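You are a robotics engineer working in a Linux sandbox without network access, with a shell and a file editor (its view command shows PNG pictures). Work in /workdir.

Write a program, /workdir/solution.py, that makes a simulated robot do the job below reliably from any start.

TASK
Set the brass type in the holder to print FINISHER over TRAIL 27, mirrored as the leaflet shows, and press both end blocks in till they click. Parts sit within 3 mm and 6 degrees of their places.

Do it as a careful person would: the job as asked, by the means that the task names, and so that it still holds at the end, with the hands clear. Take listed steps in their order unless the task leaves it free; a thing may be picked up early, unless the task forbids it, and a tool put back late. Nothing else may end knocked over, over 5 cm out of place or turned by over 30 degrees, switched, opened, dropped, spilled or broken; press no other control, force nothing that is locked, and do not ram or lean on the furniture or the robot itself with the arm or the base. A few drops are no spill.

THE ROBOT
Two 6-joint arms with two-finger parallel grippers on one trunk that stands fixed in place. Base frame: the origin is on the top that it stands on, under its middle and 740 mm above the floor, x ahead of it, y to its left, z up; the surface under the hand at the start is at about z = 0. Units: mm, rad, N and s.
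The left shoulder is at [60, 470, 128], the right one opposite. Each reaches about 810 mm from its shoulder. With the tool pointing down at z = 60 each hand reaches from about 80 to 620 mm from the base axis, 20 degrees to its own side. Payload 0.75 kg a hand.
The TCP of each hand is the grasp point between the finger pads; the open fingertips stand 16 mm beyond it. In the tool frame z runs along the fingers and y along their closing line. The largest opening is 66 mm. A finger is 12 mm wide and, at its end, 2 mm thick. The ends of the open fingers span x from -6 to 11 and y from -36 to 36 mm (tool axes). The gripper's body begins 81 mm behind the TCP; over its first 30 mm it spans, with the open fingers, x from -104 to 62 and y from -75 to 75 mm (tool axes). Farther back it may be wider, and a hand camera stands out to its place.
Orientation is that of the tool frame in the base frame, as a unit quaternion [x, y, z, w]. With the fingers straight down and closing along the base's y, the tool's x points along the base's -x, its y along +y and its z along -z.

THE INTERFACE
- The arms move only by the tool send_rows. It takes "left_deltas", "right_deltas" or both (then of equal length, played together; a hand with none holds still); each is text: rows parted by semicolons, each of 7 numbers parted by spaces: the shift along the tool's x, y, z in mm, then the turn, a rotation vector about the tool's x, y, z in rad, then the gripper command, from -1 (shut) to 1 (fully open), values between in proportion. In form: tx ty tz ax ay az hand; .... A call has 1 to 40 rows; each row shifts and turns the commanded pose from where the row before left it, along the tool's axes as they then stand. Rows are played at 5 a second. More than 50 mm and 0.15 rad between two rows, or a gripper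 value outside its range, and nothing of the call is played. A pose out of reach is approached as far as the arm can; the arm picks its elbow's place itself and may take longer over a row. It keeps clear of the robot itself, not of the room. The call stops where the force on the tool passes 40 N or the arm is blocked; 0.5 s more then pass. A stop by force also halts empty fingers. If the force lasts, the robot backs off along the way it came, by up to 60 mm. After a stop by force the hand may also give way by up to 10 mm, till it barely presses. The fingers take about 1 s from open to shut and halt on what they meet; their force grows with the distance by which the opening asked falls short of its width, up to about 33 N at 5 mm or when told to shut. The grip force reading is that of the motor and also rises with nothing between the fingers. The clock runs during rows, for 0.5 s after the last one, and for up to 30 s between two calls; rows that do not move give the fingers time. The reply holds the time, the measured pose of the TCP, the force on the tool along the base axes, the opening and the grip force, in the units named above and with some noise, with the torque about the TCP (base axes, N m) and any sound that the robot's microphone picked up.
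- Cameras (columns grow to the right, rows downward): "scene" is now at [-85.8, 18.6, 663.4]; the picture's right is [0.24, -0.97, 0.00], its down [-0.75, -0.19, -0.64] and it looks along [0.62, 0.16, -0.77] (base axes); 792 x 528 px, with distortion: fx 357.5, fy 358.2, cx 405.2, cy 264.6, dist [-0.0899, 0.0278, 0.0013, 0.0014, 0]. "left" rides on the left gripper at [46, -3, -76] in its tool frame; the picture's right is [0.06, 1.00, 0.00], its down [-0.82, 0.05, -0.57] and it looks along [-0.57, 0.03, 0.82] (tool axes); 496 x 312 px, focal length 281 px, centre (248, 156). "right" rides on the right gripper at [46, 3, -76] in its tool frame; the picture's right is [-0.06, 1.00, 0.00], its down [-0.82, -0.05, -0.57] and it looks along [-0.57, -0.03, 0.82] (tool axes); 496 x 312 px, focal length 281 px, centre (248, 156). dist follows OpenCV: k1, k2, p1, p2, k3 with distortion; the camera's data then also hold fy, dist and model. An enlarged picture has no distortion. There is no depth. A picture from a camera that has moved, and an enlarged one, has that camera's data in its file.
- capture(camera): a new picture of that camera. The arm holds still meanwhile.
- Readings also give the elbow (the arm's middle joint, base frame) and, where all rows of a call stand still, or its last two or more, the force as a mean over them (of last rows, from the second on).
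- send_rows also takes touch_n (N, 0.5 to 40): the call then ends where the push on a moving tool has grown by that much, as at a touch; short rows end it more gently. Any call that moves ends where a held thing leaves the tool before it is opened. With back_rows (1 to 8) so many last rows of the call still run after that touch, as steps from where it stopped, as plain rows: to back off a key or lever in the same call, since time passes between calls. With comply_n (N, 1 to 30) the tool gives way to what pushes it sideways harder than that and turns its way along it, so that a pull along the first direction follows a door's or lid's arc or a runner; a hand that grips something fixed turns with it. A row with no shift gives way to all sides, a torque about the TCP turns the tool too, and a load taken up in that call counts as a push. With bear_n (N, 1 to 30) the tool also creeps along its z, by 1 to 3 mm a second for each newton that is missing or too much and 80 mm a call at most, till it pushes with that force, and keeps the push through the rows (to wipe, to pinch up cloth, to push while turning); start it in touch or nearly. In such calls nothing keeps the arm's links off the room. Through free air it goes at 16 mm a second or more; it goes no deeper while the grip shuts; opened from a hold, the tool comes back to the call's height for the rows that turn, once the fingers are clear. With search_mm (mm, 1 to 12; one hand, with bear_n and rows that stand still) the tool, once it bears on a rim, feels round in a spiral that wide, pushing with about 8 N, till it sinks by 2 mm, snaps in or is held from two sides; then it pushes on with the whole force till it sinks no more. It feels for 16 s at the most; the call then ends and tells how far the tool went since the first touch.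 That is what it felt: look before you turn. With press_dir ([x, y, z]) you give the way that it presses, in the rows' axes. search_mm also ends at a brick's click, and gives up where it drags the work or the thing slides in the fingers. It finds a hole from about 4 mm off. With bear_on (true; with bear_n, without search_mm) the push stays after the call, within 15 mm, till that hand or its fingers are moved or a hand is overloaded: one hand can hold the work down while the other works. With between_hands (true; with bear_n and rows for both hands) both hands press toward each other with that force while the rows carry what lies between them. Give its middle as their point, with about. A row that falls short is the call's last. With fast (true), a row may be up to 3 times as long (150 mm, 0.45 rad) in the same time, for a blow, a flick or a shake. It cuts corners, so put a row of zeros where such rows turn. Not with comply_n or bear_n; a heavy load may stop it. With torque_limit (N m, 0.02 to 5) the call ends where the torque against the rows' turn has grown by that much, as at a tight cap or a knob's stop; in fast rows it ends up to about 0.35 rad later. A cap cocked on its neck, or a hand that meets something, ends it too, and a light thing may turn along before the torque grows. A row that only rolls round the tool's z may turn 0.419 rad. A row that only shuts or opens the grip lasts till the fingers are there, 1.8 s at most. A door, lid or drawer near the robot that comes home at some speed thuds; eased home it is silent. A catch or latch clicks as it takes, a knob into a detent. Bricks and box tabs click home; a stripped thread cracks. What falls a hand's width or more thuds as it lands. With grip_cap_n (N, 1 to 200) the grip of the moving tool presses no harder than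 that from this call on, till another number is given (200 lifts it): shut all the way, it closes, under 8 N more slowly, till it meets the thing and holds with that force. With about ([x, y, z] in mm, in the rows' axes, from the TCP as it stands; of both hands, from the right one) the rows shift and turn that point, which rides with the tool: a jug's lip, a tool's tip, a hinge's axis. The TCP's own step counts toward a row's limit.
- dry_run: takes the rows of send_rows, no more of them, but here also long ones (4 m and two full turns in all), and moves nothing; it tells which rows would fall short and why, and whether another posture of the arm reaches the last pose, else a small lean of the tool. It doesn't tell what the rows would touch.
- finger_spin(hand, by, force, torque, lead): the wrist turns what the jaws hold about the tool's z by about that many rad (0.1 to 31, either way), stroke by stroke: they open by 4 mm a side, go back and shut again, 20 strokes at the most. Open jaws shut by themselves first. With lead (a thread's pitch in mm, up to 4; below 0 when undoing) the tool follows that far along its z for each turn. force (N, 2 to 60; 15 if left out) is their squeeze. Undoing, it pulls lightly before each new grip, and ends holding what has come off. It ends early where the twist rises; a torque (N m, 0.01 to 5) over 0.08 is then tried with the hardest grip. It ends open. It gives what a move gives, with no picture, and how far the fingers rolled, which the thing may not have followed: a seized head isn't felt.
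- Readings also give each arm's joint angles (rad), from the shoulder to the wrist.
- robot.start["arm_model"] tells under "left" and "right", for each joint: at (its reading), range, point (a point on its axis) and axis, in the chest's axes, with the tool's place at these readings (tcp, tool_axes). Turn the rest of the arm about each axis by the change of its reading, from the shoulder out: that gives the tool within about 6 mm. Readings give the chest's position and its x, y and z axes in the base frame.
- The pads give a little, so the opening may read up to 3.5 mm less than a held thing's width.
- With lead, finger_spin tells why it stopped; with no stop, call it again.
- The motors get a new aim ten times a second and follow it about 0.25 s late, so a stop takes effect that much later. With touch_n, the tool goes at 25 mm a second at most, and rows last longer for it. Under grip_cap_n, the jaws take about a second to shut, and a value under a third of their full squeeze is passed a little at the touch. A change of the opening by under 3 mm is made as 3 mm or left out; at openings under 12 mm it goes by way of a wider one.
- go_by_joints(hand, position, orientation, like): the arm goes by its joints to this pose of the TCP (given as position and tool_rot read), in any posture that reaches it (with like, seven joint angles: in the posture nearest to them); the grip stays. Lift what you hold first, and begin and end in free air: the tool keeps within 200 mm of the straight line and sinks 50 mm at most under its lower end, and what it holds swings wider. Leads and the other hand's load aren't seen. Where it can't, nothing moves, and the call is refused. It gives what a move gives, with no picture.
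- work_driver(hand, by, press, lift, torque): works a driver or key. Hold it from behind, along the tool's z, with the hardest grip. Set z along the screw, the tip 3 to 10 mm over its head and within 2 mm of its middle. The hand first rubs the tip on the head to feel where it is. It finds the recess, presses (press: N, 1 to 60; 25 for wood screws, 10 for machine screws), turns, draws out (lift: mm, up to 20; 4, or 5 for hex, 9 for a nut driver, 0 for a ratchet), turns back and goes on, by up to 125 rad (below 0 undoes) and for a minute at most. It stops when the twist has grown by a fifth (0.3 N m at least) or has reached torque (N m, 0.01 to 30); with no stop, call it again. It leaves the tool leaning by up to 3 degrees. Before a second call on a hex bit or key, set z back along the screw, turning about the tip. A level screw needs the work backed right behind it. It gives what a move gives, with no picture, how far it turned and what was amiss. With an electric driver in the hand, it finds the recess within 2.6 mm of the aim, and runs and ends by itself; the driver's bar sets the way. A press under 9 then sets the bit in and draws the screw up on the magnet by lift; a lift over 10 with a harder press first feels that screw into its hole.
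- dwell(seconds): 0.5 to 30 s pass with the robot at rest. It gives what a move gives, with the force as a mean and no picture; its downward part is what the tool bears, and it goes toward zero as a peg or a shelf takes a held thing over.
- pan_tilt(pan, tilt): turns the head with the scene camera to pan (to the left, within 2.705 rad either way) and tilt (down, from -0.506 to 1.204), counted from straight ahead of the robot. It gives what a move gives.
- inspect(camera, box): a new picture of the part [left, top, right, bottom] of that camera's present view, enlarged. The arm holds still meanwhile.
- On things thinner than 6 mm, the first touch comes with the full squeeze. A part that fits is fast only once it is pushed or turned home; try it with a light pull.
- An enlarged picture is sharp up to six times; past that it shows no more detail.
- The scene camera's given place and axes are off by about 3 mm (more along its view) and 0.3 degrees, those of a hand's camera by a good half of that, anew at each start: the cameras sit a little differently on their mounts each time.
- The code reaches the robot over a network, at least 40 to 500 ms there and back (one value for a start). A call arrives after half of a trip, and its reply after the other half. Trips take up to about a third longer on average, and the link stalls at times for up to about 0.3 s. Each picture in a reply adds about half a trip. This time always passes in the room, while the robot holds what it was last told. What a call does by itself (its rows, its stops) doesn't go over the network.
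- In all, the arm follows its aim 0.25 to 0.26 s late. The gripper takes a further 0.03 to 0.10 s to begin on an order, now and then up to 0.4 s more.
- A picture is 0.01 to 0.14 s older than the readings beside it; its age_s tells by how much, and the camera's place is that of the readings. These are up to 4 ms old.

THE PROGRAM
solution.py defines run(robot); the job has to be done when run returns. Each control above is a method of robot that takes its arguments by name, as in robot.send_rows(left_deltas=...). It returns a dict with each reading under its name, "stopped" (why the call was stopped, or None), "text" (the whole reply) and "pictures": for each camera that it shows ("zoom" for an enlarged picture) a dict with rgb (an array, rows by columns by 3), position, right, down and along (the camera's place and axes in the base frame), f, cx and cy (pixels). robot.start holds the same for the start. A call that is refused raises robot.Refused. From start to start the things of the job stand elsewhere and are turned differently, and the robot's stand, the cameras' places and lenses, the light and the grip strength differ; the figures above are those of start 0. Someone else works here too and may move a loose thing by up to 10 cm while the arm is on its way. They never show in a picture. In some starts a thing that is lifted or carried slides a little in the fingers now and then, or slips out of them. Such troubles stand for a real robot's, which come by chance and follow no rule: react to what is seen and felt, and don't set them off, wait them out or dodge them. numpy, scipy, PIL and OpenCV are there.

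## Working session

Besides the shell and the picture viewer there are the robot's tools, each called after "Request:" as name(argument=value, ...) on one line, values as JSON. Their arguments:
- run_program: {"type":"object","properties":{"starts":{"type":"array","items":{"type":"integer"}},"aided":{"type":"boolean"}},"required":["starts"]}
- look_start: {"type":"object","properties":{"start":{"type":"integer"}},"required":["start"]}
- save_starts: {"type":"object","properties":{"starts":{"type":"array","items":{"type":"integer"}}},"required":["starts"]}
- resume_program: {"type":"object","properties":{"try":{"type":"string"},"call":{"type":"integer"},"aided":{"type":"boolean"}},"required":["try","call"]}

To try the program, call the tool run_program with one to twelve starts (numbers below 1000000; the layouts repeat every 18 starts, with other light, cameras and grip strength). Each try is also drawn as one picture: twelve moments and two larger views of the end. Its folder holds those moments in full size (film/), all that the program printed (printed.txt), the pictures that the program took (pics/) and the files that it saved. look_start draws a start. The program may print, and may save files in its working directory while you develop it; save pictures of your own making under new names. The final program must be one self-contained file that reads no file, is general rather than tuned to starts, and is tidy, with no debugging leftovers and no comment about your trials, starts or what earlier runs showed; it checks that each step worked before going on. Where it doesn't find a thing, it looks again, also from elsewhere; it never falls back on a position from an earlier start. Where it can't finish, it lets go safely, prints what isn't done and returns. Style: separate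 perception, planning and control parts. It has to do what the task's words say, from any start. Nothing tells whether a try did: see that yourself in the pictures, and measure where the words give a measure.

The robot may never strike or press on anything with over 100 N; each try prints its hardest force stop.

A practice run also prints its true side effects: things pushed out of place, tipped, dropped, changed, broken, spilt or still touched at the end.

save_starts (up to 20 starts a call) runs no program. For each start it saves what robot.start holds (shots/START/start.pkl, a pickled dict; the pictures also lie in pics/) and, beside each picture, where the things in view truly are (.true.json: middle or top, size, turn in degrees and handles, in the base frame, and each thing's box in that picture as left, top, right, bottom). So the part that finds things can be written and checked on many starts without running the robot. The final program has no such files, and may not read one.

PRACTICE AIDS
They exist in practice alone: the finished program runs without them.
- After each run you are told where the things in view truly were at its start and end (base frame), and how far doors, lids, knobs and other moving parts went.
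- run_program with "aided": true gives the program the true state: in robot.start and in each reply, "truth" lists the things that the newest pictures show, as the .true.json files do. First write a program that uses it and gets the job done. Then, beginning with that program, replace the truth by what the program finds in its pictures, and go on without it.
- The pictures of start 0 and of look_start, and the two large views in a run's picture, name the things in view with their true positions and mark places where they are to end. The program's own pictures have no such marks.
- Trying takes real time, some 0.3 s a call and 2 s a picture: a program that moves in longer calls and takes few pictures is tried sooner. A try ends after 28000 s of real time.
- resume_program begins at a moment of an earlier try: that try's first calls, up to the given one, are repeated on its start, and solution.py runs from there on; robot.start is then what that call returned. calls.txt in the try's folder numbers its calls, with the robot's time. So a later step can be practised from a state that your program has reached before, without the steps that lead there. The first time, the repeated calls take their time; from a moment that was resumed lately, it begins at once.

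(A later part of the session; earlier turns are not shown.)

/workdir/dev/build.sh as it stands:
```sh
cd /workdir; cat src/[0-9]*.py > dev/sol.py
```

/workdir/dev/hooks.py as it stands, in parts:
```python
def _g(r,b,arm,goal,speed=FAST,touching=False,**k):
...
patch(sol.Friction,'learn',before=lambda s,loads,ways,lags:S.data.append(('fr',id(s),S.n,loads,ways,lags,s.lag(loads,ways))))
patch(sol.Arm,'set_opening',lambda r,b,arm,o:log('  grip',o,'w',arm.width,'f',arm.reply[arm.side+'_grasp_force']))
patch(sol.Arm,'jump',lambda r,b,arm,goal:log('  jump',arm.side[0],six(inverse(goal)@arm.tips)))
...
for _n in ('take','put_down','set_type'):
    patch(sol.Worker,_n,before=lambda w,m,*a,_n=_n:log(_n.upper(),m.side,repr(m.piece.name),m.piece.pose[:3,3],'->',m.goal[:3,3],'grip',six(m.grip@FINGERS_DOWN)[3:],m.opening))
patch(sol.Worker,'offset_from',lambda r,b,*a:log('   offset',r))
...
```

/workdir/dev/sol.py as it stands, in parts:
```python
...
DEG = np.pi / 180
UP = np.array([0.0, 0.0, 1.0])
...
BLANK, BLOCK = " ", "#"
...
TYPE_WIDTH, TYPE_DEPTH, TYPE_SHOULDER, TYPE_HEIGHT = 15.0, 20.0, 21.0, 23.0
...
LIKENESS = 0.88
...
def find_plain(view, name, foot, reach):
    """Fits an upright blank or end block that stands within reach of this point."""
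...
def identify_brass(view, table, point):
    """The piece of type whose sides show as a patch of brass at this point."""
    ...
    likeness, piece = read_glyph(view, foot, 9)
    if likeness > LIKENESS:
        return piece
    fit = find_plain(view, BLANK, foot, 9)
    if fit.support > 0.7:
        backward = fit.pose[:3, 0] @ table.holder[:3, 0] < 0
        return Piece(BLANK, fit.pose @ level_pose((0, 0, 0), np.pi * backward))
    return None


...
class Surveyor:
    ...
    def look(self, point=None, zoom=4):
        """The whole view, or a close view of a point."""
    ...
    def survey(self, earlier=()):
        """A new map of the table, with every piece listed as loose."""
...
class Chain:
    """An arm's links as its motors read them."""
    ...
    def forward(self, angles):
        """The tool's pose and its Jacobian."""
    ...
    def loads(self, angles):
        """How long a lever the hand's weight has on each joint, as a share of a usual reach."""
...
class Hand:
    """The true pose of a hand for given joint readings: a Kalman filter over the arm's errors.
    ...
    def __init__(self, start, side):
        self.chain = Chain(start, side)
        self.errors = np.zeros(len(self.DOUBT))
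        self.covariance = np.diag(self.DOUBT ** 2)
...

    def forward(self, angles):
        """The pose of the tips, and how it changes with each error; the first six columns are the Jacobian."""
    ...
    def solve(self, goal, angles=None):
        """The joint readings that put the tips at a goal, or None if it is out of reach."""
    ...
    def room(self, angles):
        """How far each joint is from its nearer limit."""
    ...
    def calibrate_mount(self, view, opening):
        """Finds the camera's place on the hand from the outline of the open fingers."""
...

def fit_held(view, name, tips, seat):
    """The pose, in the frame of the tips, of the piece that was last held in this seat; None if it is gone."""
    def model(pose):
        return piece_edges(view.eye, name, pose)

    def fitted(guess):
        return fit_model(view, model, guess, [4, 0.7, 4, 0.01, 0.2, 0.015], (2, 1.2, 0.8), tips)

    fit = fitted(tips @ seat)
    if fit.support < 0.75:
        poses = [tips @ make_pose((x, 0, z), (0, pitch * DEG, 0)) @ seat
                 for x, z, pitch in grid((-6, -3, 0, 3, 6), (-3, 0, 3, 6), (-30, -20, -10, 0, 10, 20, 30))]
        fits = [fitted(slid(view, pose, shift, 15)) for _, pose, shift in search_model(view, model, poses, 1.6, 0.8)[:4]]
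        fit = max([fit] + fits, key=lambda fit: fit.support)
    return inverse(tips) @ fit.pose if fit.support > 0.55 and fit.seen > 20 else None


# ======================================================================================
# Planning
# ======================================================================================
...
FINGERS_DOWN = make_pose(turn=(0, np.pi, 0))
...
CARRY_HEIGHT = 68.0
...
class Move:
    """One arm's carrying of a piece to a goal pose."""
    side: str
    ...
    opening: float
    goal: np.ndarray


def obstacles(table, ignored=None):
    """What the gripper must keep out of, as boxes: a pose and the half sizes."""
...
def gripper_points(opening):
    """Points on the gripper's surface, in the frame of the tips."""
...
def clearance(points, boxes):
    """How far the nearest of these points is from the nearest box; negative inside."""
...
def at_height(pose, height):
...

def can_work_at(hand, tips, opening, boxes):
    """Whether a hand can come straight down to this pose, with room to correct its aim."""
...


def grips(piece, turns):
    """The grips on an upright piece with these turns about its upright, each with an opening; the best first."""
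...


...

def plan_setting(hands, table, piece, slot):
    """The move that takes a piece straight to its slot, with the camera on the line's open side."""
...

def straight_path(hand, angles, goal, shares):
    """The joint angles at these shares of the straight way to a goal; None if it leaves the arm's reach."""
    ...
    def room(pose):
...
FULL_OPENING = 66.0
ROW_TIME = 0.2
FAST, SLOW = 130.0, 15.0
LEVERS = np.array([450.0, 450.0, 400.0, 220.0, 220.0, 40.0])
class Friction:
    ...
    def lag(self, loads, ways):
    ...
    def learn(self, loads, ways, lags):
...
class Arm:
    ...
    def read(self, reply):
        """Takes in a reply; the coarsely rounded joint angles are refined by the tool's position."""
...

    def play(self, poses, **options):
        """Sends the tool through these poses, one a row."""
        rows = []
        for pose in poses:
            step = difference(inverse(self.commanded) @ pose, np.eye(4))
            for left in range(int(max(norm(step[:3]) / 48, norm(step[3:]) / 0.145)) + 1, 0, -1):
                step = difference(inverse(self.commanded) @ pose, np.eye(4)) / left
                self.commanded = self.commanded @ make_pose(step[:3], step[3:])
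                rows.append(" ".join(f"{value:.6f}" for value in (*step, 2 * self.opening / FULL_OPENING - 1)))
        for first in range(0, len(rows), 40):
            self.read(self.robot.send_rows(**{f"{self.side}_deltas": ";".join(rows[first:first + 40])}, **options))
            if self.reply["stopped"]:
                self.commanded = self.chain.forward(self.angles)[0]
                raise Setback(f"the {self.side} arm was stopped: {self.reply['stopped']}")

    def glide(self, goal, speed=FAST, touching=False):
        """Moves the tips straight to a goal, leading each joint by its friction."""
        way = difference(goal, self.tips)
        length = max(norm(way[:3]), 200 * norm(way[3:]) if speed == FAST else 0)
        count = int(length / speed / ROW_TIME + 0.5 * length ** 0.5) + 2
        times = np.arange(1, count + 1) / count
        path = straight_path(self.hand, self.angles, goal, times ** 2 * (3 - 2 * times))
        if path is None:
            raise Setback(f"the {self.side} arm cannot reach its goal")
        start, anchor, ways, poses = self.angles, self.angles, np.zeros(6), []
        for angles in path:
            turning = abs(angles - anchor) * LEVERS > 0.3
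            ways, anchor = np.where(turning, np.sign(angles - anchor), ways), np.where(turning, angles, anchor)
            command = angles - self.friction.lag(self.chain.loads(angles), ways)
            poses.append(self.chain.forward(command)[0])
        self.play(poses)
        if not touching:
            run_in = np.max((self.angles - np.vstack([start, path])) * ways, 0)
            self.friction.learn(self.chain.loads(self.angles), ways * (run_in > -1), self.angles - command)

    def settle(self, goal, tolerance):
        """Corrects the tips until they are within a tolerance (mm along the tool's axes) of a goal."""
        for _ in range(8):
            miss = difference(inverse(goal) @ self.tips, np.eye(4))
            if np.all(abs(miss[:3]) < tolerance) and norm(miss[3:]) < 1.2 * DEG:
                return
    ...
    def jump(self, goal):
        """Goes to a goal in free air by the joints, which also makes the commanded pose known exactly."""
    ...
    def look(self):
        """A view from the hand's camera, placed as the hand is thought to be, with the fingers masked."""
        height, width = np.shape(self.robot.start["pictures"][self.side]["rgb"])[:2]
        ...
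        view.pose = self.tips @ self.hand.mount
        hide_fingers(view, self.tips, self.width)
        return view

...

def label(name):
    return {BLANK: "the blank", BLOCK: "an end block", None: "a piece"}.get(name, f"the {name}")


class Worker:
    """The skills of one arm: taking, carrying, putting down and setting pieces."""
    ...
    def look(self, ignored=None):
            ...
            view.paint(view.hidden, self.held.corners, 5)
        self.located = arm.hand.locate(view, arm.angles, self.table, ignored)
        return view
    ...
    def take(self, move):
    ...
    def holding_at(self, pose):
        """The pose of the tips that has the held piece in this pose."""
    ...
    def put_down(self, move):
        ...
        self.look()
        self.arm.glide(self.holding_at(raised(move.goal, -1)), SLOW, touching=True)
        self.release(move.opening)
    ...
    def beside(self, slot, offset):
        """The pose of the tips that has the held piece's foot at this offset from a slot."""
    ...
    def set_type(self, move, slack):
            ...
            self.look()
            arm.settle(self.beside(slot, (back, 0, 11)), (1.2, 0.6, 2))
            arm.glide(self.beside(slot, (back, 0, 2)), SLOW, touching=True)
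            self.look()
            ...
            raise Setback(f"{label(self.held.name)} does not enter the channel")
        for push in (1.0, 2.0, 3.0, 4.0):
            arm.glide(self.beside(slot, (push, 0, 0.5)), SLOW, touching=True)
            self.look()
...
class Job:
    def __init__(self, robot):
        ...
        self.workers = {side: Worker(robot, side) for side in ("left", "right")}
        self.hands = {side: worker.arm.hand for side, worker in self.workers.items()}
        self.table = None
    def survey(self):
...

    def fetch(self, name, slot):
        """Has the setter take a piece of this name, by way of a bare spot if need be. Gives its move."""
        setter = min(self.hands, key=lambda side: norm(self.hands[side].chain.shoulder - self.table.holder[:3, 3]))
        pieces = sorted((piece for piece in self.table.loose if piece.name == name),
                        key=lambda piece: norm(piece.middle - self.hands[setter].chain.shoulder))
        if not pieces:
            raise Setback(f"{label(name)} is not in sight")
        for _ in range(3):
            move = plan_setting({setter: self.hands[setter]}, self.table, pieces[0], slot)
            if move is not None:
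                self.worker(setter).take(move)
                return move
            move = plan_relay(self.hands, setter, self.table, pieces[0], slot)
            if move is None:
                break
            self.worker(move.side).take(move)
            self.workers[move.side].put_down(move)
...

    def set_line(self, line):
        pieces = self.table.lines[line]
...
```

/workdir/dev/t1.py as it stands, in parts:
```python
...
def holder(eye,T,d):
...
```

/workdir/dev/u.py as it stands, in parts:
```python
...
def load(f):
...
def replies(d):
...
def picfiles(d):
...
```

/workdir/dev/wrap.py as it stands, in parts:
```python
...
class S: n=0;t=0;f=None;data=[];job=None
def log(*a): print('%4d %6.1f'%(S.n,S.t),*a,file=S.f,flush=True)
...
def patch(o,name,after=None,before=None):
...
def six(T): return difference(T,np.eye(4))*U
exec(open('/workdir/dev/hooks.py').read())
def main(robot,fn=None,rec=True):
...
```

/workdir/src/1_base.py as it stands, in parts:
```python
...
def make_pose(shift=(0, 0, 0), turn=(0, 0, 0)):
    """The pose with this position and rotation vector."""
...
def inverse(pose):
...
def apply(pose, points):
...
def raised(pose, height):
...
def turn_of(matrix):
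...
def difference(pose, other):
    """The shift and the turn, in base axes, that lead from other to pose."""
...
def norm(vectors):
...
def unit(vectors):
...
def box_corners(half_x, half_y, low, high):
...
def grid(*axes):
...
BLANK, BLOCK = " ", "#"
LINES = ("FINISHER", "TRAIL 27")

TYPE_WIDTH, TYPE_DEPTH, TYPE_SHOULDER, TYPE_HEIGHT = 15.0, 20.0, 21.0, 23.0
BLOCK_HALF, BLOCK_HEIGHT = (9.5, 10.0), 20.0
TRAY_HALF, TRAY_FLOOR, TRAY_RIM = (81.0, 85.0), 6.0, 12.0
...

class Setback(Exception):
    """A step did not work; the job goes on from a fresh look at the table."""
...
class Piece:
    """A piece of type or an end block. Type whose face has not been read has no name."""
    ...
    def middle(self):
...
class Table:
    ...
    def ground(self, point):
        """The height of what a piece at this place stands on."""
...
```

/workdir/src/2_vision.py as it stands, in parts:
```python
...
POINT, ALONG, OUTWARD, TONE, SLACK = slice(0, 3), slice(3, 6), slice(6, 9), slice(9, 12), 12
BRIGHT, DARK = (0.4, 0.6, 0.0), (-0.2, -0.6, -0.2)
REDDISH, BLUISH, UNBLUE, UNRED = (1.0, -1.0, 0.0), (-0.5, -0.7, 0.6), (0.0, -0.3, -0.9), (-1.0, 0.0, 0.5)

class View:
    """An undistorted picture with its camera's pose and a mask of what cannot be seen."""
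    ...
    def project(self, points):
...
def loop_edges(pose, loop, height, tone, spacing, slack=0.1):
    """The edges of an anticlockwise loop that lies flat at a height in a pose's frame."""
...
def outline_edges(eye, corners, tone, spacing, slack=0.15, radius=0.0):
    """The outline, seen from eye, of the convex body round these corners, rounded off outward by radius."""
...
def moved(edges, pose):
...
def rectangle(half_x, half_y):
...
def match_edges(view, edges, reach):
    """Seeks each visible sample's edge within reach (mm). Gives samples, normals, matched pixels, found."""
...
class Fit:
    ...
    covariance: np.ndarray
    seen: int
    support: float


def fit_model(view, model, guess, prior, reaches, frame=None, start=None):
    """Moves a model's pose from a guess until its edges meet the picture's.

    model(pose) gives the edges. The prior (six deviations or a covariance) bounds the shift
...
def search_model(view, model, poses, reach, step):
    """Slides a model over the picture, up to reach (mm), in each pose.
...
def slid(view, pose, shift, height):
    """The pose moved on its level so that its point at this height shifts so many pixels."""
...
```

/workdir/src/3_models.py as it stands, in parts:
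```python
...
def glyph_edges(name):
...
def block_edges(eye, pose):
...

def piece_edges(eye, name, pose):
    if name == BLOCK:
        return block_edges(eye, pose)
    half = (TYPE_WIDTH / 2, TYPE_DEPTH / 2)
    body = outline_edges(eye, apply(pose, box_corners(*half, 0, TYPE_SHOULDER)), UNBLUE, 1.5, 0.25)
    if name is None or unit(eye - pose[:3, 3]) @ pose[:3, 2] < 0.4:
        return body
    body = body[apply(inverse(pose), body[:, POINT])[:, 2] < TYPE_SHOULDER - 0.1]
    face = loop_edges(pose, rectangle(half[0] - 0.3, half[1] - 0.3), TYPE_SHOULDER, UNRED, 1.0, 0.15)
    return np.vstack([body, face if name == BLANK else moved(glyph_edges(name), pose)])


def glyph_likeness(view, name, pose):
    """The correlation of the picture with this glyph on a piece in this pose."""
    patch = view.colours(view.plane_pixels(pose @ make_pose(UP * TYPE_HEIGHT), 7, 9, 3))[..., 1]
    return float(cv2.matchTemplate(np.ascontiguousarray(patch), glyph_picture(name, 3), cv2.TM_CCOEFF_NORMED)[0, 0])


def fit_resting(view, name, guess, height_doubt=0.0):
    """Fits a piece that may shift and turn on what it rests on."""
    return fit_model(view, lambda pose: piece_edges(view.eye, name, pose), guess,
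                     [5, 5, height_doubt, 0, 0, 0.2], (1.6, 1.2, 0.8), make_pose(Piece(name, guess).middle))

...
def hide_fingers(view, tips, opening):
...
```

View /tmp/a.png

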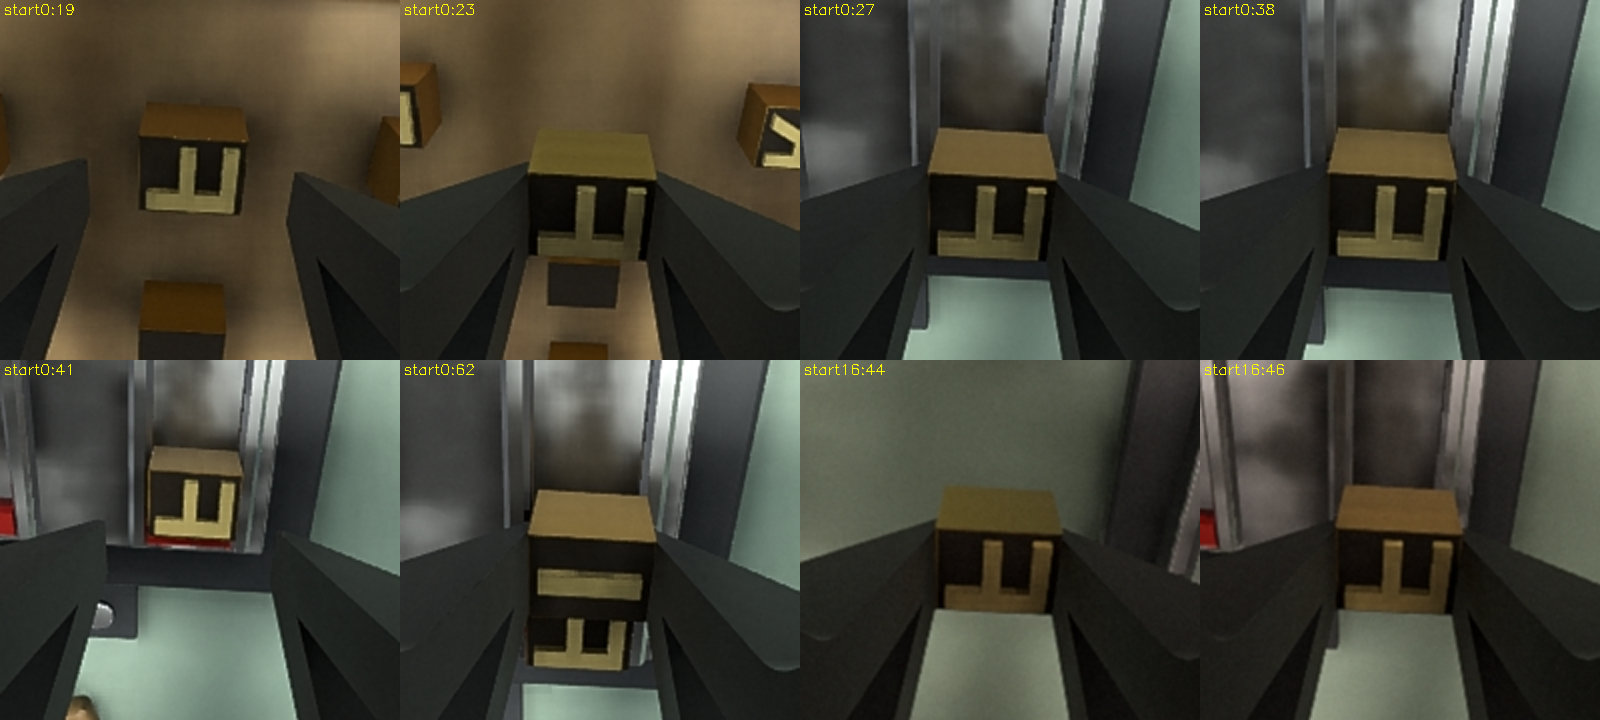

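```bash
cd /workdir && python3 - <<'E'
import glob,json
seen=set()
for f in glob.glob('shots/*/pics/*.true.json')+glob.glob('runs/*/pics/*.true.json')+glob.glob('pics/*.true.json'):
    for t in json.load(open(f))['things']:
        if not t['name'].endswith(' type') and t['name'] not in seen: seen.add(t['name']);print(f,t)
p='src/3_models.py';s=open(p).read()
a=s.index('def piece_edges');b=s.index('def glyph_likeness')
s=s[:a]+'''def piece_edges(eye, name, pose):
    if name == BLOCK:
        return block_edges(eye, pose)
    eye = apply(inverse(pose), eye)
    half = np.array([TYPE_WIDTH, TYPE_DEPTH]) / 2
    body = outline_edges(eye, box_corners(*half, 0, TYPE_SHOULDER), BRASSY, 1.5, 0.15)
    sight = unit(eye - TYPE_SHOULDER * UP)
    if name is None or sight[2] < 0.3:
        return moved(body, pose)
    body = body[body[:, POINT][:, 2] < TYPE_SHOULDER - 0.1]
    face = loop_edges(np.eye(4), rectangle(*half - 0.15), TYPE_SHOULDER, UNRED, 1.2, 0.15)
    if name == BLANK:
        return moved(np.vstack([body, face]), pose)
    # A wall of the relief that faces the camera may look like the glyph or like its dark ground.
    glyph = glyph_edges(name).copy()
    wall = np.maximum(glyph[:, OUTWARD] @ sight, 0)
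    glyph[wall > 0, 2] = (TYPE_SHOULDER + TYPE_HEIGHT) / 2
    glyph[:, SLACK] += 1.2 * wall
    return moved(np.vstack([body, face[face[:, OUTWARD] @ sight > 0.15], glyph]), pose)


'''+s[b:]
open(p,'w').write(s)
p='src/2_vision.py';s=open(p).read()
s=s.replace('REDDISH, BLUISH, UNBLUE, UNRED = (1.0, -1.0, 0.0), (-0.5, -0.7, 0.6), (0.0, -0.3, -0.9)','REDDISH, BLUISH, BRASSY, UNRED = (1.0, -1.0, 0.0), (-0.5, -0.7, 0.6), (0.5, 0.3, -1.3)')
s=s.replace('''    seen: int
    support: float
''','''    seen: int
    support: float

    @property
    def score(self):
        return self.seen * (self.support - 0.4)
''')
open(p,'w').write(s)
E
sh dev/build.sh; cd dev; cat >> u.py <<'E'
def views(d,calls=None):
    "call -> (kw,picture,last readings)"
    st,L=replies(d);P=picfiles(d);last=st;out={}
    for i,(k,kw,r) in enumerate([x for x in L if not isinstance(x[2],str)]):
        if k in('inspect','capture'):
            if calls is None or i+1 in calls:
                p=dict(list(r['pictures'].values())[0]);p['rgb']=cv2.imread(P[i+1])[...,::-1];out[i+1]=(kw,p,last)
        else: last=r
    return out
def draw(v,E,box=None,k=3):
    import sol
    im=cv2.resize(np.clip(v.rgb,0,255).astype(np.uint8)[...,::-1],None,fx=k,fy=k,interpolation=cv2.INTER_CUBIC)
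    e,n,t,f=sol.match_edges(v,E,1)
    for q,ok,tt in zip(v.project(e[:,:3]),f,t):
        q=tuple(int(x) for x in (q+.5)*k);cv2.circle(im,q,1,(0,255,0) if ok else (0,0,255),-1)
        if ok: cv2.line(im,q,tuple(int(x) for x in (tt+.5)*k),(255,0,255))
    return im if box is None else im[k*box[1]:k*box[3],k*box[0]:k*box[2]]
def save(ims,cols):
    ims=list(ims)
    while len(ims)%cols: ims.append(ims[0]*0)
    cv2.imwrite('/tmp/a.png',np.vstack([np.hstack(ims[i:i+cols]) for i in range(0,len(ims),cols)]))
E
cat > t7.py <<'E'
from wrap import *
import u
ims=[]
for d,cs in (('009_start0',{23:'F',25:'F',27:'F',30:'F',38:'F',58:'I',60:'I',62:'I',74:'I'}),('009_start16',{44:'F',46:'F'})):
    V=u.views(d);v=View(V[2][1]);h=Hand(u.replies(d)[0],'left');h.calibrate_mount(v,65.9)
    for n,name in cs.items():
        v=View(V[n][1]);v.pose=h.mount;hide_fingers(v,np.eye(4),V[n][2]['left_width']);G=make_pose(UP*12)@FINGERS_DOWN
        f=fit_model(v,lambda T:piece_edges(v.eye,name,T),inverse(G),[4,.7,4,.01,.2,.015],(2,1.2,.8),np.eye(4))
        print(n,six(f.pose@G),f.seen,'%.2f'%f.support,np.sqrt(np.diag(f.covariance))*U)
        if n in(23,27,62,46): ims.append(u.draw(v,piece_edges(v.eye,name,f.pose),(200,60,300,150),4))
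u.save(ims,4)
E
python3 t7.py
```

```text
23 [ 0.    0.   -1.05  0.05 -0.79 -0.03] 82 0.98 [0.3  0.09 0.67 0.41 0.57 0.64]
25 [-0.01  0.01 -1.38  0.03 -1.23 -0.15] 81 0.98 [0.3  0.1  0.66 0.41 0.57 0.61]
27 [ 0.97  0.01 -2.48 -0.09  0.94 -0.06] 82 0.96 [0.29 0.1  0.65 0.44 0.58 0.61]
30 [ 1.33 -0.12 -4.83  0.1  -1.9  -0.15] 80 0.93 [0.31 0.11 0.67 0.47 0.57 0.62]
38 [ 1.18 -0.08 -2.87  0.04  0.92 -0.11] 84 0.96 [0.29 0.1  0.65 0.41 0.58 0.61]
58 [-0.44  0.01 -1.19 -0.02 -0.61  0.12] 61 1.00 [0.36 0.14 0.84 0.54 0.6  0.63]
60 [ 0.49 -0.28 -2.57 -0.01  0.13  0.03] 61 0.97 [0.36 0.14 0.85 0.54 0.65 0.68]
62 [ 1.18 -0.34 -3.75 -0.04  0.57 -0.02] 62 0.94 [0.41 0.18 0.95 0.55 0.65 0.65]
74 [ 0.6   0.44 -2.68  0.1   0.25  0.2 ] 62 1.00 [0.37 0.15 0.87 0.54 0.66 0.67]
44 [ 0.52  0.04 -1.8  -0.03 -1.02 -0.07] 82 0.85 [0.37 0.09 1.   0.4  0.57 0.66]
46 [ 1.15 -0.1  -2.55  0.35  0.05 -0.09] 83 0.84 [0.43 0.11 1.15 0.43 0.66 0.7 ]
```

View /tmp/a.png

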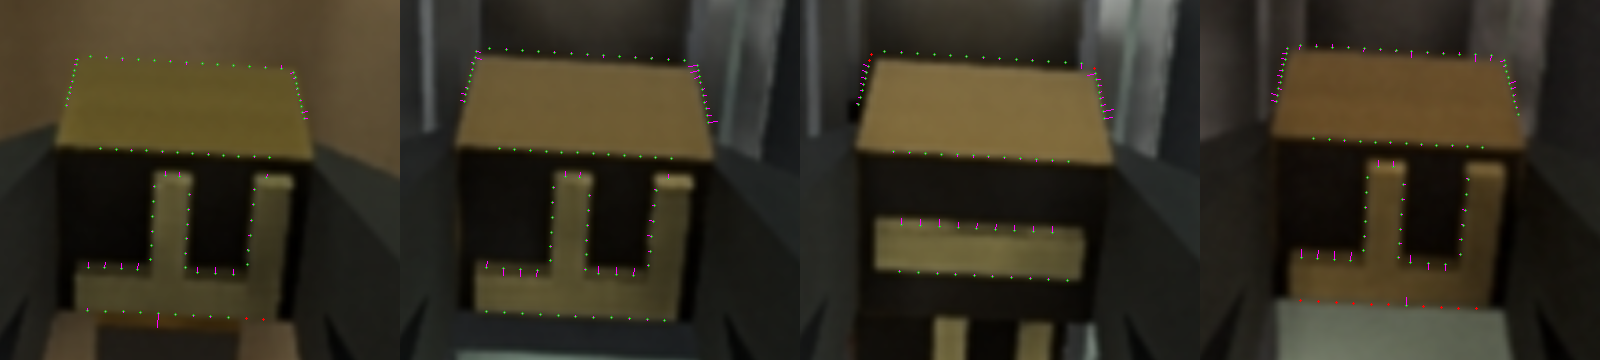

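```bash
cd /workdir && python3 - <<'E'
def sub(p,*pairs):
    s=open(p).read()
    for a,b in pairs:
        assert s.count(a)==1,(p,a,s.count(a));s=s.replace(a,b)
    open(p,'w').write(s)
def block(p,a,b,new):
    s=open(p).read();i=s.index(a);j=s.index(b,i+1) if b else len(s);open(p,'w').write(s[:i]+new+s[j:])
import inspect
open('dev/ed.py','w').write('''import glob
def F(n): return glob.glob('/workdir/src/%s_*.py'%n)[0]
def sub(n,*pairs):
    p=F(n);s=open(p).read()
    for a,b in zip(pairs[::2],pairs[1::2]):
        assert s.count(a)==1,(p,a,s.count(a));s=s.replace(a,b)
    open(p,'w').write(s)
def block(n,a,b,new):
    p=F(n);s=open(p).read();i=s.index(a);j=s.index(b,i+1) if b else len(s);open(p,'w').write(s[:i]+new+s[j:])
''')
E
cd dev; python3 - <<'E'
from ed import *
sub(2,'(0.5, 0.3, -1.3)','(0.6, 0.35, -1.15)')
sub(3,'BRASSY, 1.5, 0.15)','BRASSY, 1.5, 0.3)')
block(5,'def fit_held',None,'''def fit_held(view, name, tips, seat):
    """The pose, in the frame of the tips, of the piece that was last held in this seat; None if it is gone."""
    def model(pose):
        return piece_edges(view.eye, name, pose)

    def fitted(guess, doubt):
        return fit_model(view, model, guess, [doubt, 0.5, doubt, 0.005, 0.04 * doubt, 0.005], (1.5, 1.0, 0.8), tips)

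    fit, shifted = fitted(tips @ seat, 0.1), fitted(tips @ seat, 3)
    if fit.support < 0.75 or shifted.support > fit.support + 0.1:
        poses = [tips @ make_pose((x, 0, z), (0, pitch * DEG, 0)) @ seat
                 for x, z, pitch in grid((-6, -3, 0, 3, 6), (-3, 0, 3, 6), (-30, -20, -10, 0, 10, 20, 30))]
        found = search_model(view, model, poses, 1.6, 0.8)[:8]
        fit = max([fit, shifted] + [fitted(slid(view, pose, shift, 15), 3) for _, pose, shift in found],
                  key=lambda other: other.score + 5 * (other is fit))
    return inverse(tips) @ fit.pose if fit.support > 0.55 and fit.seen > 20 else None


''')
sub(4,'''    if likeness > LIKENESS:
        return piece
    fit = find_plain(view, BLANK, foot, 9)
    if fit.support > 0.7:
        backward = fit.pose[:3, 0] @ table.holder[:3, 0] < 0
        return Piece(BLANK, fit.pose @ level_pose((0, 0, 0), np.pi * backward))
    return None
''','''    if likeness < LIKENESS:
        fit = find_plain(view, BLANK, foot, 9)
        if fit.support < 0.7:
            return None
        piece = Piece(BLANK, fit.pose)
    if piece.name in SYMMETRIC and piece.pose[:3, 0] @ table.holder[:3, 0] < 0:
        piece.pose = piece.pose @ HALF_TURN
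    return piece
''')
sub(1,'''LINES = ("FINISHER", "TRAIL 27")
''','''LINES = ("FINISHER", "TRAIL 27")
SYMMETRIC = ("H", "I", "N", BLANK, BLOCK)
HALF_TURN = level_pose((0, 0, 0), np.pi)
''')
block(6,'def can_work_at','def grips','''def can_work_at(hand, tips, opening, boxes, bend):
    """Whether a hand can come straight down to this pose with its elbow bent at least so far."""
    above = at_height(tips, CARRY_HEIGHT)
    if min(clearance(apply(pose, gripper_points(opening)), boxes) for pose in (tips, above)) < 2:
        return False
    angles = hand.solve(above)
    return angles is not None and np.all(hand.room(angles) > (0.1, 0.1, bend, 0.1, 0.1, 0.15))


''')
block(6,'def plan_setting','def straight_path','''def plan_setting(hand, table, piece, slot, bend):
    """The move that takes a piece straight to its slot, with the camera on the line's open side."""
    boxes = obstacles(table, piece)
    for grip, opening in grips(piece, (0, 180) if piece.name == BLOCK else (0,)):
        goal = slot if grip[1, 1] > 0 else slot @ HALF_TURN
        if can_work_at(hand, piece.pose @ grip, opening, boxes, bend) and can_work_at(hand, goal @ grip, 28.0, boxes, bend):
            return Move(hand.side, piece, grip, opening, goal, True)
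    return None


def plan_relay(hands, table, piece, slot, bend):
    """The move that puts a piece on a bare spot from which the first of the hands can set it."""
    boxes = obstacles(table, piece)
    spots = [spot for spot in table.bare if clearance(spot[None] + UP, boxes[1:]) > 30]

    def effort(spot):
        reach = max(norm((spot - either.chain.shoulder)[:2]) for either in (hand, hands[0]))
        return norm(spot - piece.middle) + norm(spot - slot[:3, 3]) + 6 * max(reach - 480, 0)

    for (grip, opening), hand in itertools.product(grips(piece, (0, 180, 90, -90)), hands):
        if can_work_at(hand, piece.pose @ grip, opening, boxes, bend):
            for goal in (level_pose(spot, yaw_of(slot)) for spot in sorted(spots, key=effort)[:15]):
                if (can_work_at(hand, goal @ grip, opening, boxes, bend)
                        and plan_setting(hands[0], table, Piece(piece.name, goal), slot, bend + 0.05)):
                    return Move(hand.side, piece, grip, opening, goal, False)
    return None


def plan_move(hands, table, piece, slot):
    """The next move toward a piece's slot. A nearly straight arm is the last resort: it feels little."""
    hands = sorted(hands, key=lambda hand: norm(hand.chain.shoulder - table.holder[:3, 3]))
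    for bend in (0.85, 0.6, 0.3):
        move = plan_setting(hands[0], table, piece, slot, bend) or plan_relay(hands, table, piece, slot, bend)
        if move:
            return move
    raise Setback(f"{label(piece.name)} cannot be reached")


''')
sub(6,'''    """One arm's carrying of a piece to a goal pose."""''','''    """One arm's carrying of a piece to a goal pose, which is either its slot or a stop on the way."""''','''    goal: np.ndarray
''','''    goal: np.ndarray
    final: bool
''')
block(8,'def label','class Worker','')
sub(1,'class Setback','''def label(name):
    return {BLANK: "the blank", BLOCK: "an end block", None: "a piece"}.get(name, f"the {name}")


class Setback''')
sub(5,'''        self.chain = Chain(start, side)
''','''        self.side, self.chain = side, Chain(start, side)
''')
block(7,'    def play','    def settle','''    def play(self, poses, **options):
        """Sends the tool through these poses, one a row. Gives the reason if the arm was stopped."""
        rows = []
        for pose in poses:
            step = difference(inverse(self.commanded) @ pose, np.eye(4))
            for left in range(int(max(norm(step[:3]) / 48, norm(step[3:]) / 0.145)) + 1, 0, -1):
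                step = difference(inverse(self.commanded) @ pose, np.eye(4)) / left
                self.commanded = self.commanded @ make_pose(step[:3], step[3:])
                rows.append(" ".join(f"{value:.6f}" for value in (*step, 2 * self.opening / FULL_OPENING - 1)))
        for first in range(0, len(rows), 40):
            self.read(self.robot.send_rows(**{f"{self.side}_deltas": ";".join(rows[first:first + 40])}, **options))
            if self.reply["stopped"]:
                self.commanded = self.chain.forward(self.angles)[0]
                return self.reply["stopped"]
        return None

    def stroke(self, goal, speed, free=False):
        """Moves the tips straight toward a goal, leading each joint by its friction. Tells if it ran to its end."""
        way = difference(goal, self.tips)
        length = max(norm(way[:3]), 140 * norm(way[3:]))
        count = int(length / speed / ROW_TIME + 0.4 * length ** 0.5) + 2
        times = np.arange(1, count + 1) / count
        path = straight_path(self.hand, self.angles, goal, times ** 2 * (3 - 2 * times))
        if path is None:
            raise Setback(f"the {self.side} arm cannot reach its goal")
        anchor, ways, poses = self.angles, np.zeros(6), []
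        for angles in path:
            turning = abs(angles - anchor) * LEVERS > 0.3
            ways, anchor = np.where(turning, np.sign(angles - anchor), ways), np.where(turning, angles, anchor)
            command = angles - self.friction.lag(self.chain.loads(angles), ways)
            poses.append(self.chain.forward(command)[0])
        stopped = self.play(poses)
        if free and not stopped:
            self.friction.learn(self.chain.loads(self.angles), ways, self.angles - command)
        return not stopped

    def glide(self, goal, speed=FAST):
        """Moves through free air. Friction alone can stop a fast move, so it is tried once more, slowly."""
        if not (self.stroke(goal, speed, True) or "force" in self.reply["stopped"] and self.stroke(goal, speed / 3, True)):
            raise Setback(f"the {self.side} arm was {self.reply['stopped']}")

''')
sub(7,'''        hide_fingers(view, self.tips, self.width)
''','',', placed as the hand is thought to be, with the fingers masked.',', placed as the hand is thought to be.')
sub(8,'''        self.located = arm''','''        hide_fingers(view, arm.tips, arm.width)
        self.located = arm''',
'self.arm.glide(self.holding_at(raised(move.goal, -1)), SLOW, touching=True)','self.arm.stroke(self.holding_at(raised(move.goal, -1)), SLOW)',
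'arm.glide(self.beside(slot, (back, 0, 2)), SLOW, touching=True)','arm.stroke(self.beside(slot, (back, 0, 2)), SLOW)',
'arm.glide(self.beside(slot, (push, 0, 0.5)), SLOW, touching=True)','arm.stroke(self.beside(slot, (push, 0, 0.5)), SLOW)','(1.2, 0.6, 2)','(1.2, 0.8, 2)','(1.0, 2.0, 3.0, 4.0)','(1.0, 2.0, 3.0)')
block(8,'    def fetch','    def set_line','''    def fetch(self, name, slot):
        """Has an arm take a piece of this name for a slot, by way of a bare spot if need be. Gives its move."""
        pieces = [piece for piece in self.table.loose if piece.name == name]
        if not pieces:
            raise Setback(f"{label(name)} is not in sight")
        piece = min(pieces, key=lambda piece: norm(piece.middle - slot[:3, 3]))
        for _ in range(4):
            move = plan_move(self.hands, self.table, piece, slot)
            worker = self.worker(move.side)
            worker.take(move)
            if move.final:
                return move
            worker.put_down(move)
        raise Setback(f"{label(name)} cannot be brought to the holder")

''')
sub(8,'self.hands = {side: worker.arm.hand for side, worker in self.workers.items()}','self.hands = [worker.arm.hand for worker in self.workers.values()]')
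s=open('hooks.py').read()
s=s[s.index("patch(sol.Arm,'set_opening'"):]
s='''def _g(r,b,arm,goal,speed=FAST,free=False,**k):
    log('  glide' if free else '  touch',arm.side[0],goal[:3,3],'miss',six(inverse(goal)@arm.tips),'F%.0f'%norm(arm.reply[arm.side+'_contact_force']))
    S.data.append(('mv',arm.side,S.n,free,b,arm.hand.solve(goal),arm.angles,six(inverse(goal)@arm.tips),np.array(arm.reply[arm.side+'_contact_force']),S.fr));S.fr=None
patch(sol.Arm,'stroke',_g,lambda arm,*a,**k:arm.angles);S.fr=None
patch(sol.Friction,'learn',before=lambda s,loads,ways,lags:setattr(S,'fr',(loads,ways,lags,s.lag(loads,ways))))
'''+s.replace("six(m.grip@FINGERS_DOWN)[3:]","'%.0f/%.0f'%(yaw_of(m.grip@FINGERS_DOWN)/DEG,np.arcsin(m.grip[2,0])/DEG)")
open('hooks.py','w').write(s)
E
sh build.sh
cat > tr.sh <<'E'
# tr.sh run from to [egrep pattern]
awk -v a=$2 -v b=$3 '$1>=a && $1<=b' /workdir/runs/$1/trace.txt | grep -E "${4:-.}" | sed 's/  */ /g;s/\[ /[/g;s/ \]/]/g;s/ sd .*//;s/-0\. /0 /g;s/\. / /g;s/^ *\([0-9]*\) [0-9.]*/\1/' | cut -c1-${5:-200}
E
cat > ../solution.py <<'E'
import sys; sys.path.insert(0,'/workdir/dev')
from wrap import *
import wrap
def exp(robot):
    job=Job(robot);job.survey();t=job.table;w=job.workers['left'];a=w.arm
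    b=min((p for p in t.loose if p.name==BLOCK),key=lambda p:p.middle[0])
    for p,turn,show in ((b,0,1),(b,90,1),([p for p in t.loose if p.name=='T'][0],0,1)):
        grip,op=next(grips(p,(turn,)));m=Move('left',p,grip,op,p.pose.copy(),False);w.take(m);back=a.tips
        robot.inspect(camera='left',box=[170,50,330,150])
        a.glide(at_height(back,200))
        for roll in (0,40):
            T=level_pose((100,60,400),-90*DEG)@make_pose(turn=(0,100*DEG,0))@level_pose((0,0,0),roll*DEG)
            a.jump(make_pose((250,150,330),turn_of(T))) if not roll else 0
            a.jump(T);job.surveyor.look(apply(a.tips,(0,0,3)),7)
        a.jump(make_pose((250,150,330),turn_of(T)));a.jump(at_height(back,200));w.put_down(m)
def run(robot):
    wrap.main(robot,exp if abs(robot.start['left_position'][0]-371.8)<1 else None)
E
```

```text
(no output)
```

Request:
run_program(starts=[0,16,2,3])

```text
start 0: the program ran to its end; ended at 28 s after 23 calls; force stops 0; side effects: none; picture: runs/010_start0/film.png
truly, at the start (base frame, mm): letter f type middle [255.0, -38.0, 18.0], turned -72.0 degrees; letter i type middle [406.0, 462.0, 18.0], turned -92.0 degrees; letter n type middle [354.0, 419.0, 18.0], turned -92.0 degrees; letter i type middle [221.0, -96.0, 18.0], turned -72.0 degrees; letter s type middle [316.0, -65.0, 18.0], turned -72.0 degrees; letter h type middle [454.0, 415.0, 18.0], turned -92.0 degrees; letter e type middle [283.0, -123.0, 18.0], turned -72.0 degrees; letter r type middle [402.0, 372.0, 18.0], turned -92.0 degrees; letter t type middle [353.0, 374.0, 18.0], turned -92.0 degrees; letter r type middle [302.0, -22.0, 18.0], turned -72.0 degrees; letter a type middle [456.0, 460.0, 18.0], turned -92.0 degrees;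 letter i type middle [235.0, -139.0, 18.0], turned -72.0 degrees; letter l type middle [404.0, 417.0, 18.0], turned -92.0 degrees; blank space type middle [269.0, -80.0, 17.0], turned -72.0 degrees; figure two type middle [452.0, 370.0, 18.0], turned -92.0 degrees; figure seven type middle [207.0, -53.0, 18.0], turned -72.0 degrees
truly, at the end (base frame, mm): letter f type middle [255.0, -38.0, 18.0], turned -72.0 degrees; letter i type middle [406.0, 462.0, 18.0], turned -92.0 degrees; letter i type middle [221.0, -96.0, 18.0], turned -72.0 degrees; letter s type middle [316.0, -65.0, 18.0], turned -72.0 degrees; letter h type middle [454.0, 415.0, 18.0], turned -92.0 degrees; letter e type middle [283.0, -123.0, 18.0], turned -72.0 degrees; letter r type middle [402.0, 372.0, 18.0], turned -92.0 degrees; letter t type middle [353.0, 374.0, 18.0], turned -92.0 degrees; letter r type middle [302.0, -22.0, 18.0], turned -72.0 degrees; letter a type middle [456.0, 460.0, 18.0], turned -92.0 degrees; letter i type middle [235.0, -139.0, 18.0], turned -72.0 degrees; letter l type middle [404.0, 417.0, 18.0], turned -92.0 degrees; blank space type middle [269.0, -80.0, 17.0], turned -72.0 degrees; figure two type middle [452.0, 370.0, 18.0], turned -92.0 degrees; figure seven type middle [207.0, -53.0, 18.0], turned -72.0 degrees; end block middle [223.0, 304.0, 14.0], turned -137.0 degrees
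;w.take(m);back=a.tips
                                                                                ~~~~~~^^^
  File "/workdir/dev/wrap.py", line 26, in g
    r=f(*a,**k)
  File "/workdir/dev/sol.py", line 1305, in take
    self.look()
    ~~~~~~~~~^^
  File "/workdir/dev/sol.py", line 1239, in look
    raise Setback(f"{label(self.held.name)} has slipped")
sol.Setback: an end block has slipped

start 16: the program ran to its end; ended at 129 s after 79 calls; force stops 0; side effects: none; picture: runs/010_start16/film.png
truly, at the start (base frame, mm): letter f type middle [141.0, -179.0, 18.0], turned -110.0 degrees; letter i type middle [210.0, 292.0, 18.0], turned -85.0 degrees; letter n type middle [164.0, 243.0, 18.0], turned -85.0 degrees; letter i type middle [78.0, -204.0, 18.0], turned -110.0 degrees; letter s type middle [172.0, -238.0, 18.0], turned -110.0 degrees; letter h type middle [263.0, 251.0, 18.0], turned -85.0 degrees; letter e type middle [110.0, -263.0, 18.0], turned -110.0 degrees; letter r type middle [217.0, 202.0, 18.0], turned -85.0 degrees; letter t type middle [167.0, 198.0, 18.0], turned -85.0 degrees; letter r type middle [188.0, -196.0, 18.0], turned -110.0 degrees; letter a type middle [259.0, 296.0, 18.0], turned -85.0 degrees; letter i type middle [63.0, -246.0, 18.0], turned -110.0 degrees; letter l type middle [213.0, 247.0, 18.0], turned -85.0 degrees; blank space type middle [125.0, -221.0, 17.0], turned -110.0 degrees; figure two type middle [267.0, 206.0, 18.0], turned -85.0 degrees; figure seven type middle [94.0, -162.0, 18.0], turned -110.0 degrees
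truly, at the end (base frame, mm): letter f type middle [136.0, -21.0, 12.0], turned -90.0 degrees; letter i type middle [210.0, 292.0, 18.0], turned -85.0 degrees; letter n type middle [164.0, 243.0, 18.0], turned -85.0 degrees; letter i type middle [78.0, -204.0, 18.0], turned -110.0 degrees; letter s type middle [172.0, -238.0, 18.0], turned -110.0 degrees; letter e type middle [110.0, -263.0, 18.0], turned -110.0 degrees; letter r type middle [217.0, 202.0, 18.0], turned -85.0 degrees; letter t type middle [167.0, 198.0, 18.0], turned -85.0 degrees; letter r type middle [188.0, -196.0, 18.0], turned -110.0 degrees; letter a type middle [259.0, 296.0, 18.0], turned -85.0 degrees; letter i type middle [63.0, -247.0, 18.0], turned -110.0 degrees; letter l type middle [213.0, 247.0, 18.0], turned -85.0 degrees; blank space type middle [125.0, -221.0, 17.0], turned -110.0 degrees; figure seven type middle [94.0, -162.0, 18.0], turned -110.0 degrees; end block middle [100.0, 38.0, 10.0], turned -7.0 degrees; end block middle [147.0, 23.0, 10.0], turned 79.0 degrees
the F is not where it was
the F is not where it was
the F is not where it was
the F is not where it was

start 2: the program ran to its end; ended at 684 s after 408 calls; force stops 0; side effects: none; picture: runs/010_start2/film.png
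truly, at the start (base frame, mm): letter f type middle [456.0, -57.0, 18.0], turned -108.0 degrees; letter i type middle [255.0, 392.0, 18.0], turned -55.0 degrees; letter n type middle [240.0, 326.0, 18.0], turned -55.0 degrees; letter i type middle [395.0, -85.0, 18.0], turned -108.0 degrees; letter s type middle [491.0, -115.0, 18.0], turned -108.0 degrees; letter h type middle [322.0, 384.0, 18.0], turned -55.0 degrees; letter e type middle [429.0, -143.0, 18.0], turned -108.0 degrees; letter r type middle [307.0, 318.0, 18.0], turned -55.0 degrees; letter t type middle [266.0, 289.0, 18.0], turned -55.0 degrees; letter r type middle [504.0, -72.0, 18.0], turned -108.0 degrees; letter a type middle [296.0, 420.0, 18.0], turned -55.0 degrees; letter i type middle [382.0, -128.0, 18.0], turned -108.0 degrees; letter l type middle [281.0, 355.0, 18.0], turned -55.0 degrees; blank space type middle [443.0, -100.0, 17.0], turned -108.0 degrees; figure two type middle [348.0, 347.0, 18.0], turned -55.0 degrees; figure seven type middle [409.0, -42.0, 18.0], turned -108.0 degrees
truly, at the end (base frame, mm): letter f type middle [407.0, 107.0, 34.0], turned -90.0 degrees; letter i type middle [407.0, 152.0, 34.0], turned -90.0 degrees; letter n type middle [407.0, 137.0, 34.0], turned -90.0 degrees; letter i type middle [122.0, 13.0, 12.0], turned -94.0 degrees; letter s type middle [407.0, 167.0, 34.0], turned -90.0 degrees; letter h type middle [407.0, 182.0, 34.0], turned -90.0 degrees; letter e type middle [407.0, 197.0, 34.0], turned -90.0 degrees; letter r type middle [407.0, 213.0, 34.0], turned -90.0 degrees; letter t type middle [353.0, 108.0, 34.0], turned -90.0 degrees; letter r type middle [353.0, 123.0, 34.0], turned -90.0 degrees; letter a type middle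 [353.0, 139.0, 34.0], turned -90.0 degrees; letter i type middle [407.0, 122.0, 34.0], turned -90.0 degrees; letter l type middle [281.0, 355.0, 18.0], turned -55.0 degrees; blank space type middle [443.0, -100.0, 17.0], turned -108.0 degrees; figure two type middle [348.0, 347.0, 18.0], turned -55.0 degrees; figure seven type middle [409.0, -42.0, 18.0], turned -108.0 degrees
the I is not where it was
the I is not in sight
the I is not in sight
the I is not in sight

start 3: the program ran to its end; ended at 243 s after 145 calls; force stops 0; side effects: none; picture: runs/010_start3/film.png
truly, at the start (base frame, mm): letter f type middle [472.0, -35.0, 18.0], turned -112.0 degrees; letter i type middle [369.0, 432.0, 18.0], turned -66.0 degrees; letter n type middle [342.0, 370.0, 18.0], turned -66.0 degrees; letter i type middle [409.0, -58.0, 18.0], turned -112.0 degrees; letter s type middle [502.0, -95.0, 18.0], turned -112.0 degrees; letter h type middle [433.0, 411.0, 18.0], turned -66.0 degrees; letter e type middle [439.0, -118.0, 18.0], turned -112.0 degrees; letter r type middle [406.0, 350.0, 18.0], turned -66.0 degrees; letter t type middle [360.0, 329.0, 18.0], turned -66.0 degrees; letter r type middle [519.0, -53.0, 18.0], turned -112.0 degrees; letter a type middle [414.0, 452.0, 18.0], turned -66.0 degrees; letter i type middle [392.0, -99.0, 18.0], turned -112.0 degrees; letter l type middle [387.0, 391.0, 18.0], turned -66.0 degrees; blank space type middle [455.0, -76.0, 17.0], turned -112.0 degrees; figure two type middle [451.0, 370.0, 18.0], turned -66.0 degrees; figure seven type middle [426.0, -16.0, 18.0], turned -112.0 degrees
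truly, at the end (base frame, mm): letter i type middle [369.0, 432.0, 18.0], turned -66.0 degrees; letter n type middle [342.0, 370.0, 18.0], turned -66.0 degrees; letter i type middle [197.0, 7.0, 12.0], turned -90.0 degrees; letter s type middle [502.0, -95.0, 18.0], turned -112.0 degrees; letter h type middle [433.0, 411.0, 18.0], turned -66.0 degrees; letter e type middle [439.0, -118.0, 18.0], turned -112.0 degrees; letter r type middle [406.0, 350.0, 18.0], turned -66.0 degrees; letter t type middle [360.0, 329.0, 18.0], turned -66.0 degrees; letter r type middle [519.0, -53.0, 18.0], turned -112.0 degrees; letter a type middle [414.0, 452.0, 18.0], turned -66.0 degrees; letter i type middle [258.0, 5.0, 12.0], turned -90.0 degrees; letter l type middle [387.0, 391.0, 18.0], turned -66.0 degrees; blank space type middle [456.0, -76.0, 17.0], turned -112.0 degrees; figure two type middle [451.0, 370.0, 18.0], turned -66.0 degrees; figure seven type middle [426.0, -16.0, 18.0], turned -112.0 degrees; end block middle [138.0, 254.0, 10.0], turned 73.0 degrees
the I is not where it was
the I is not where it was
the I is not where it was
the I is not where it was
```

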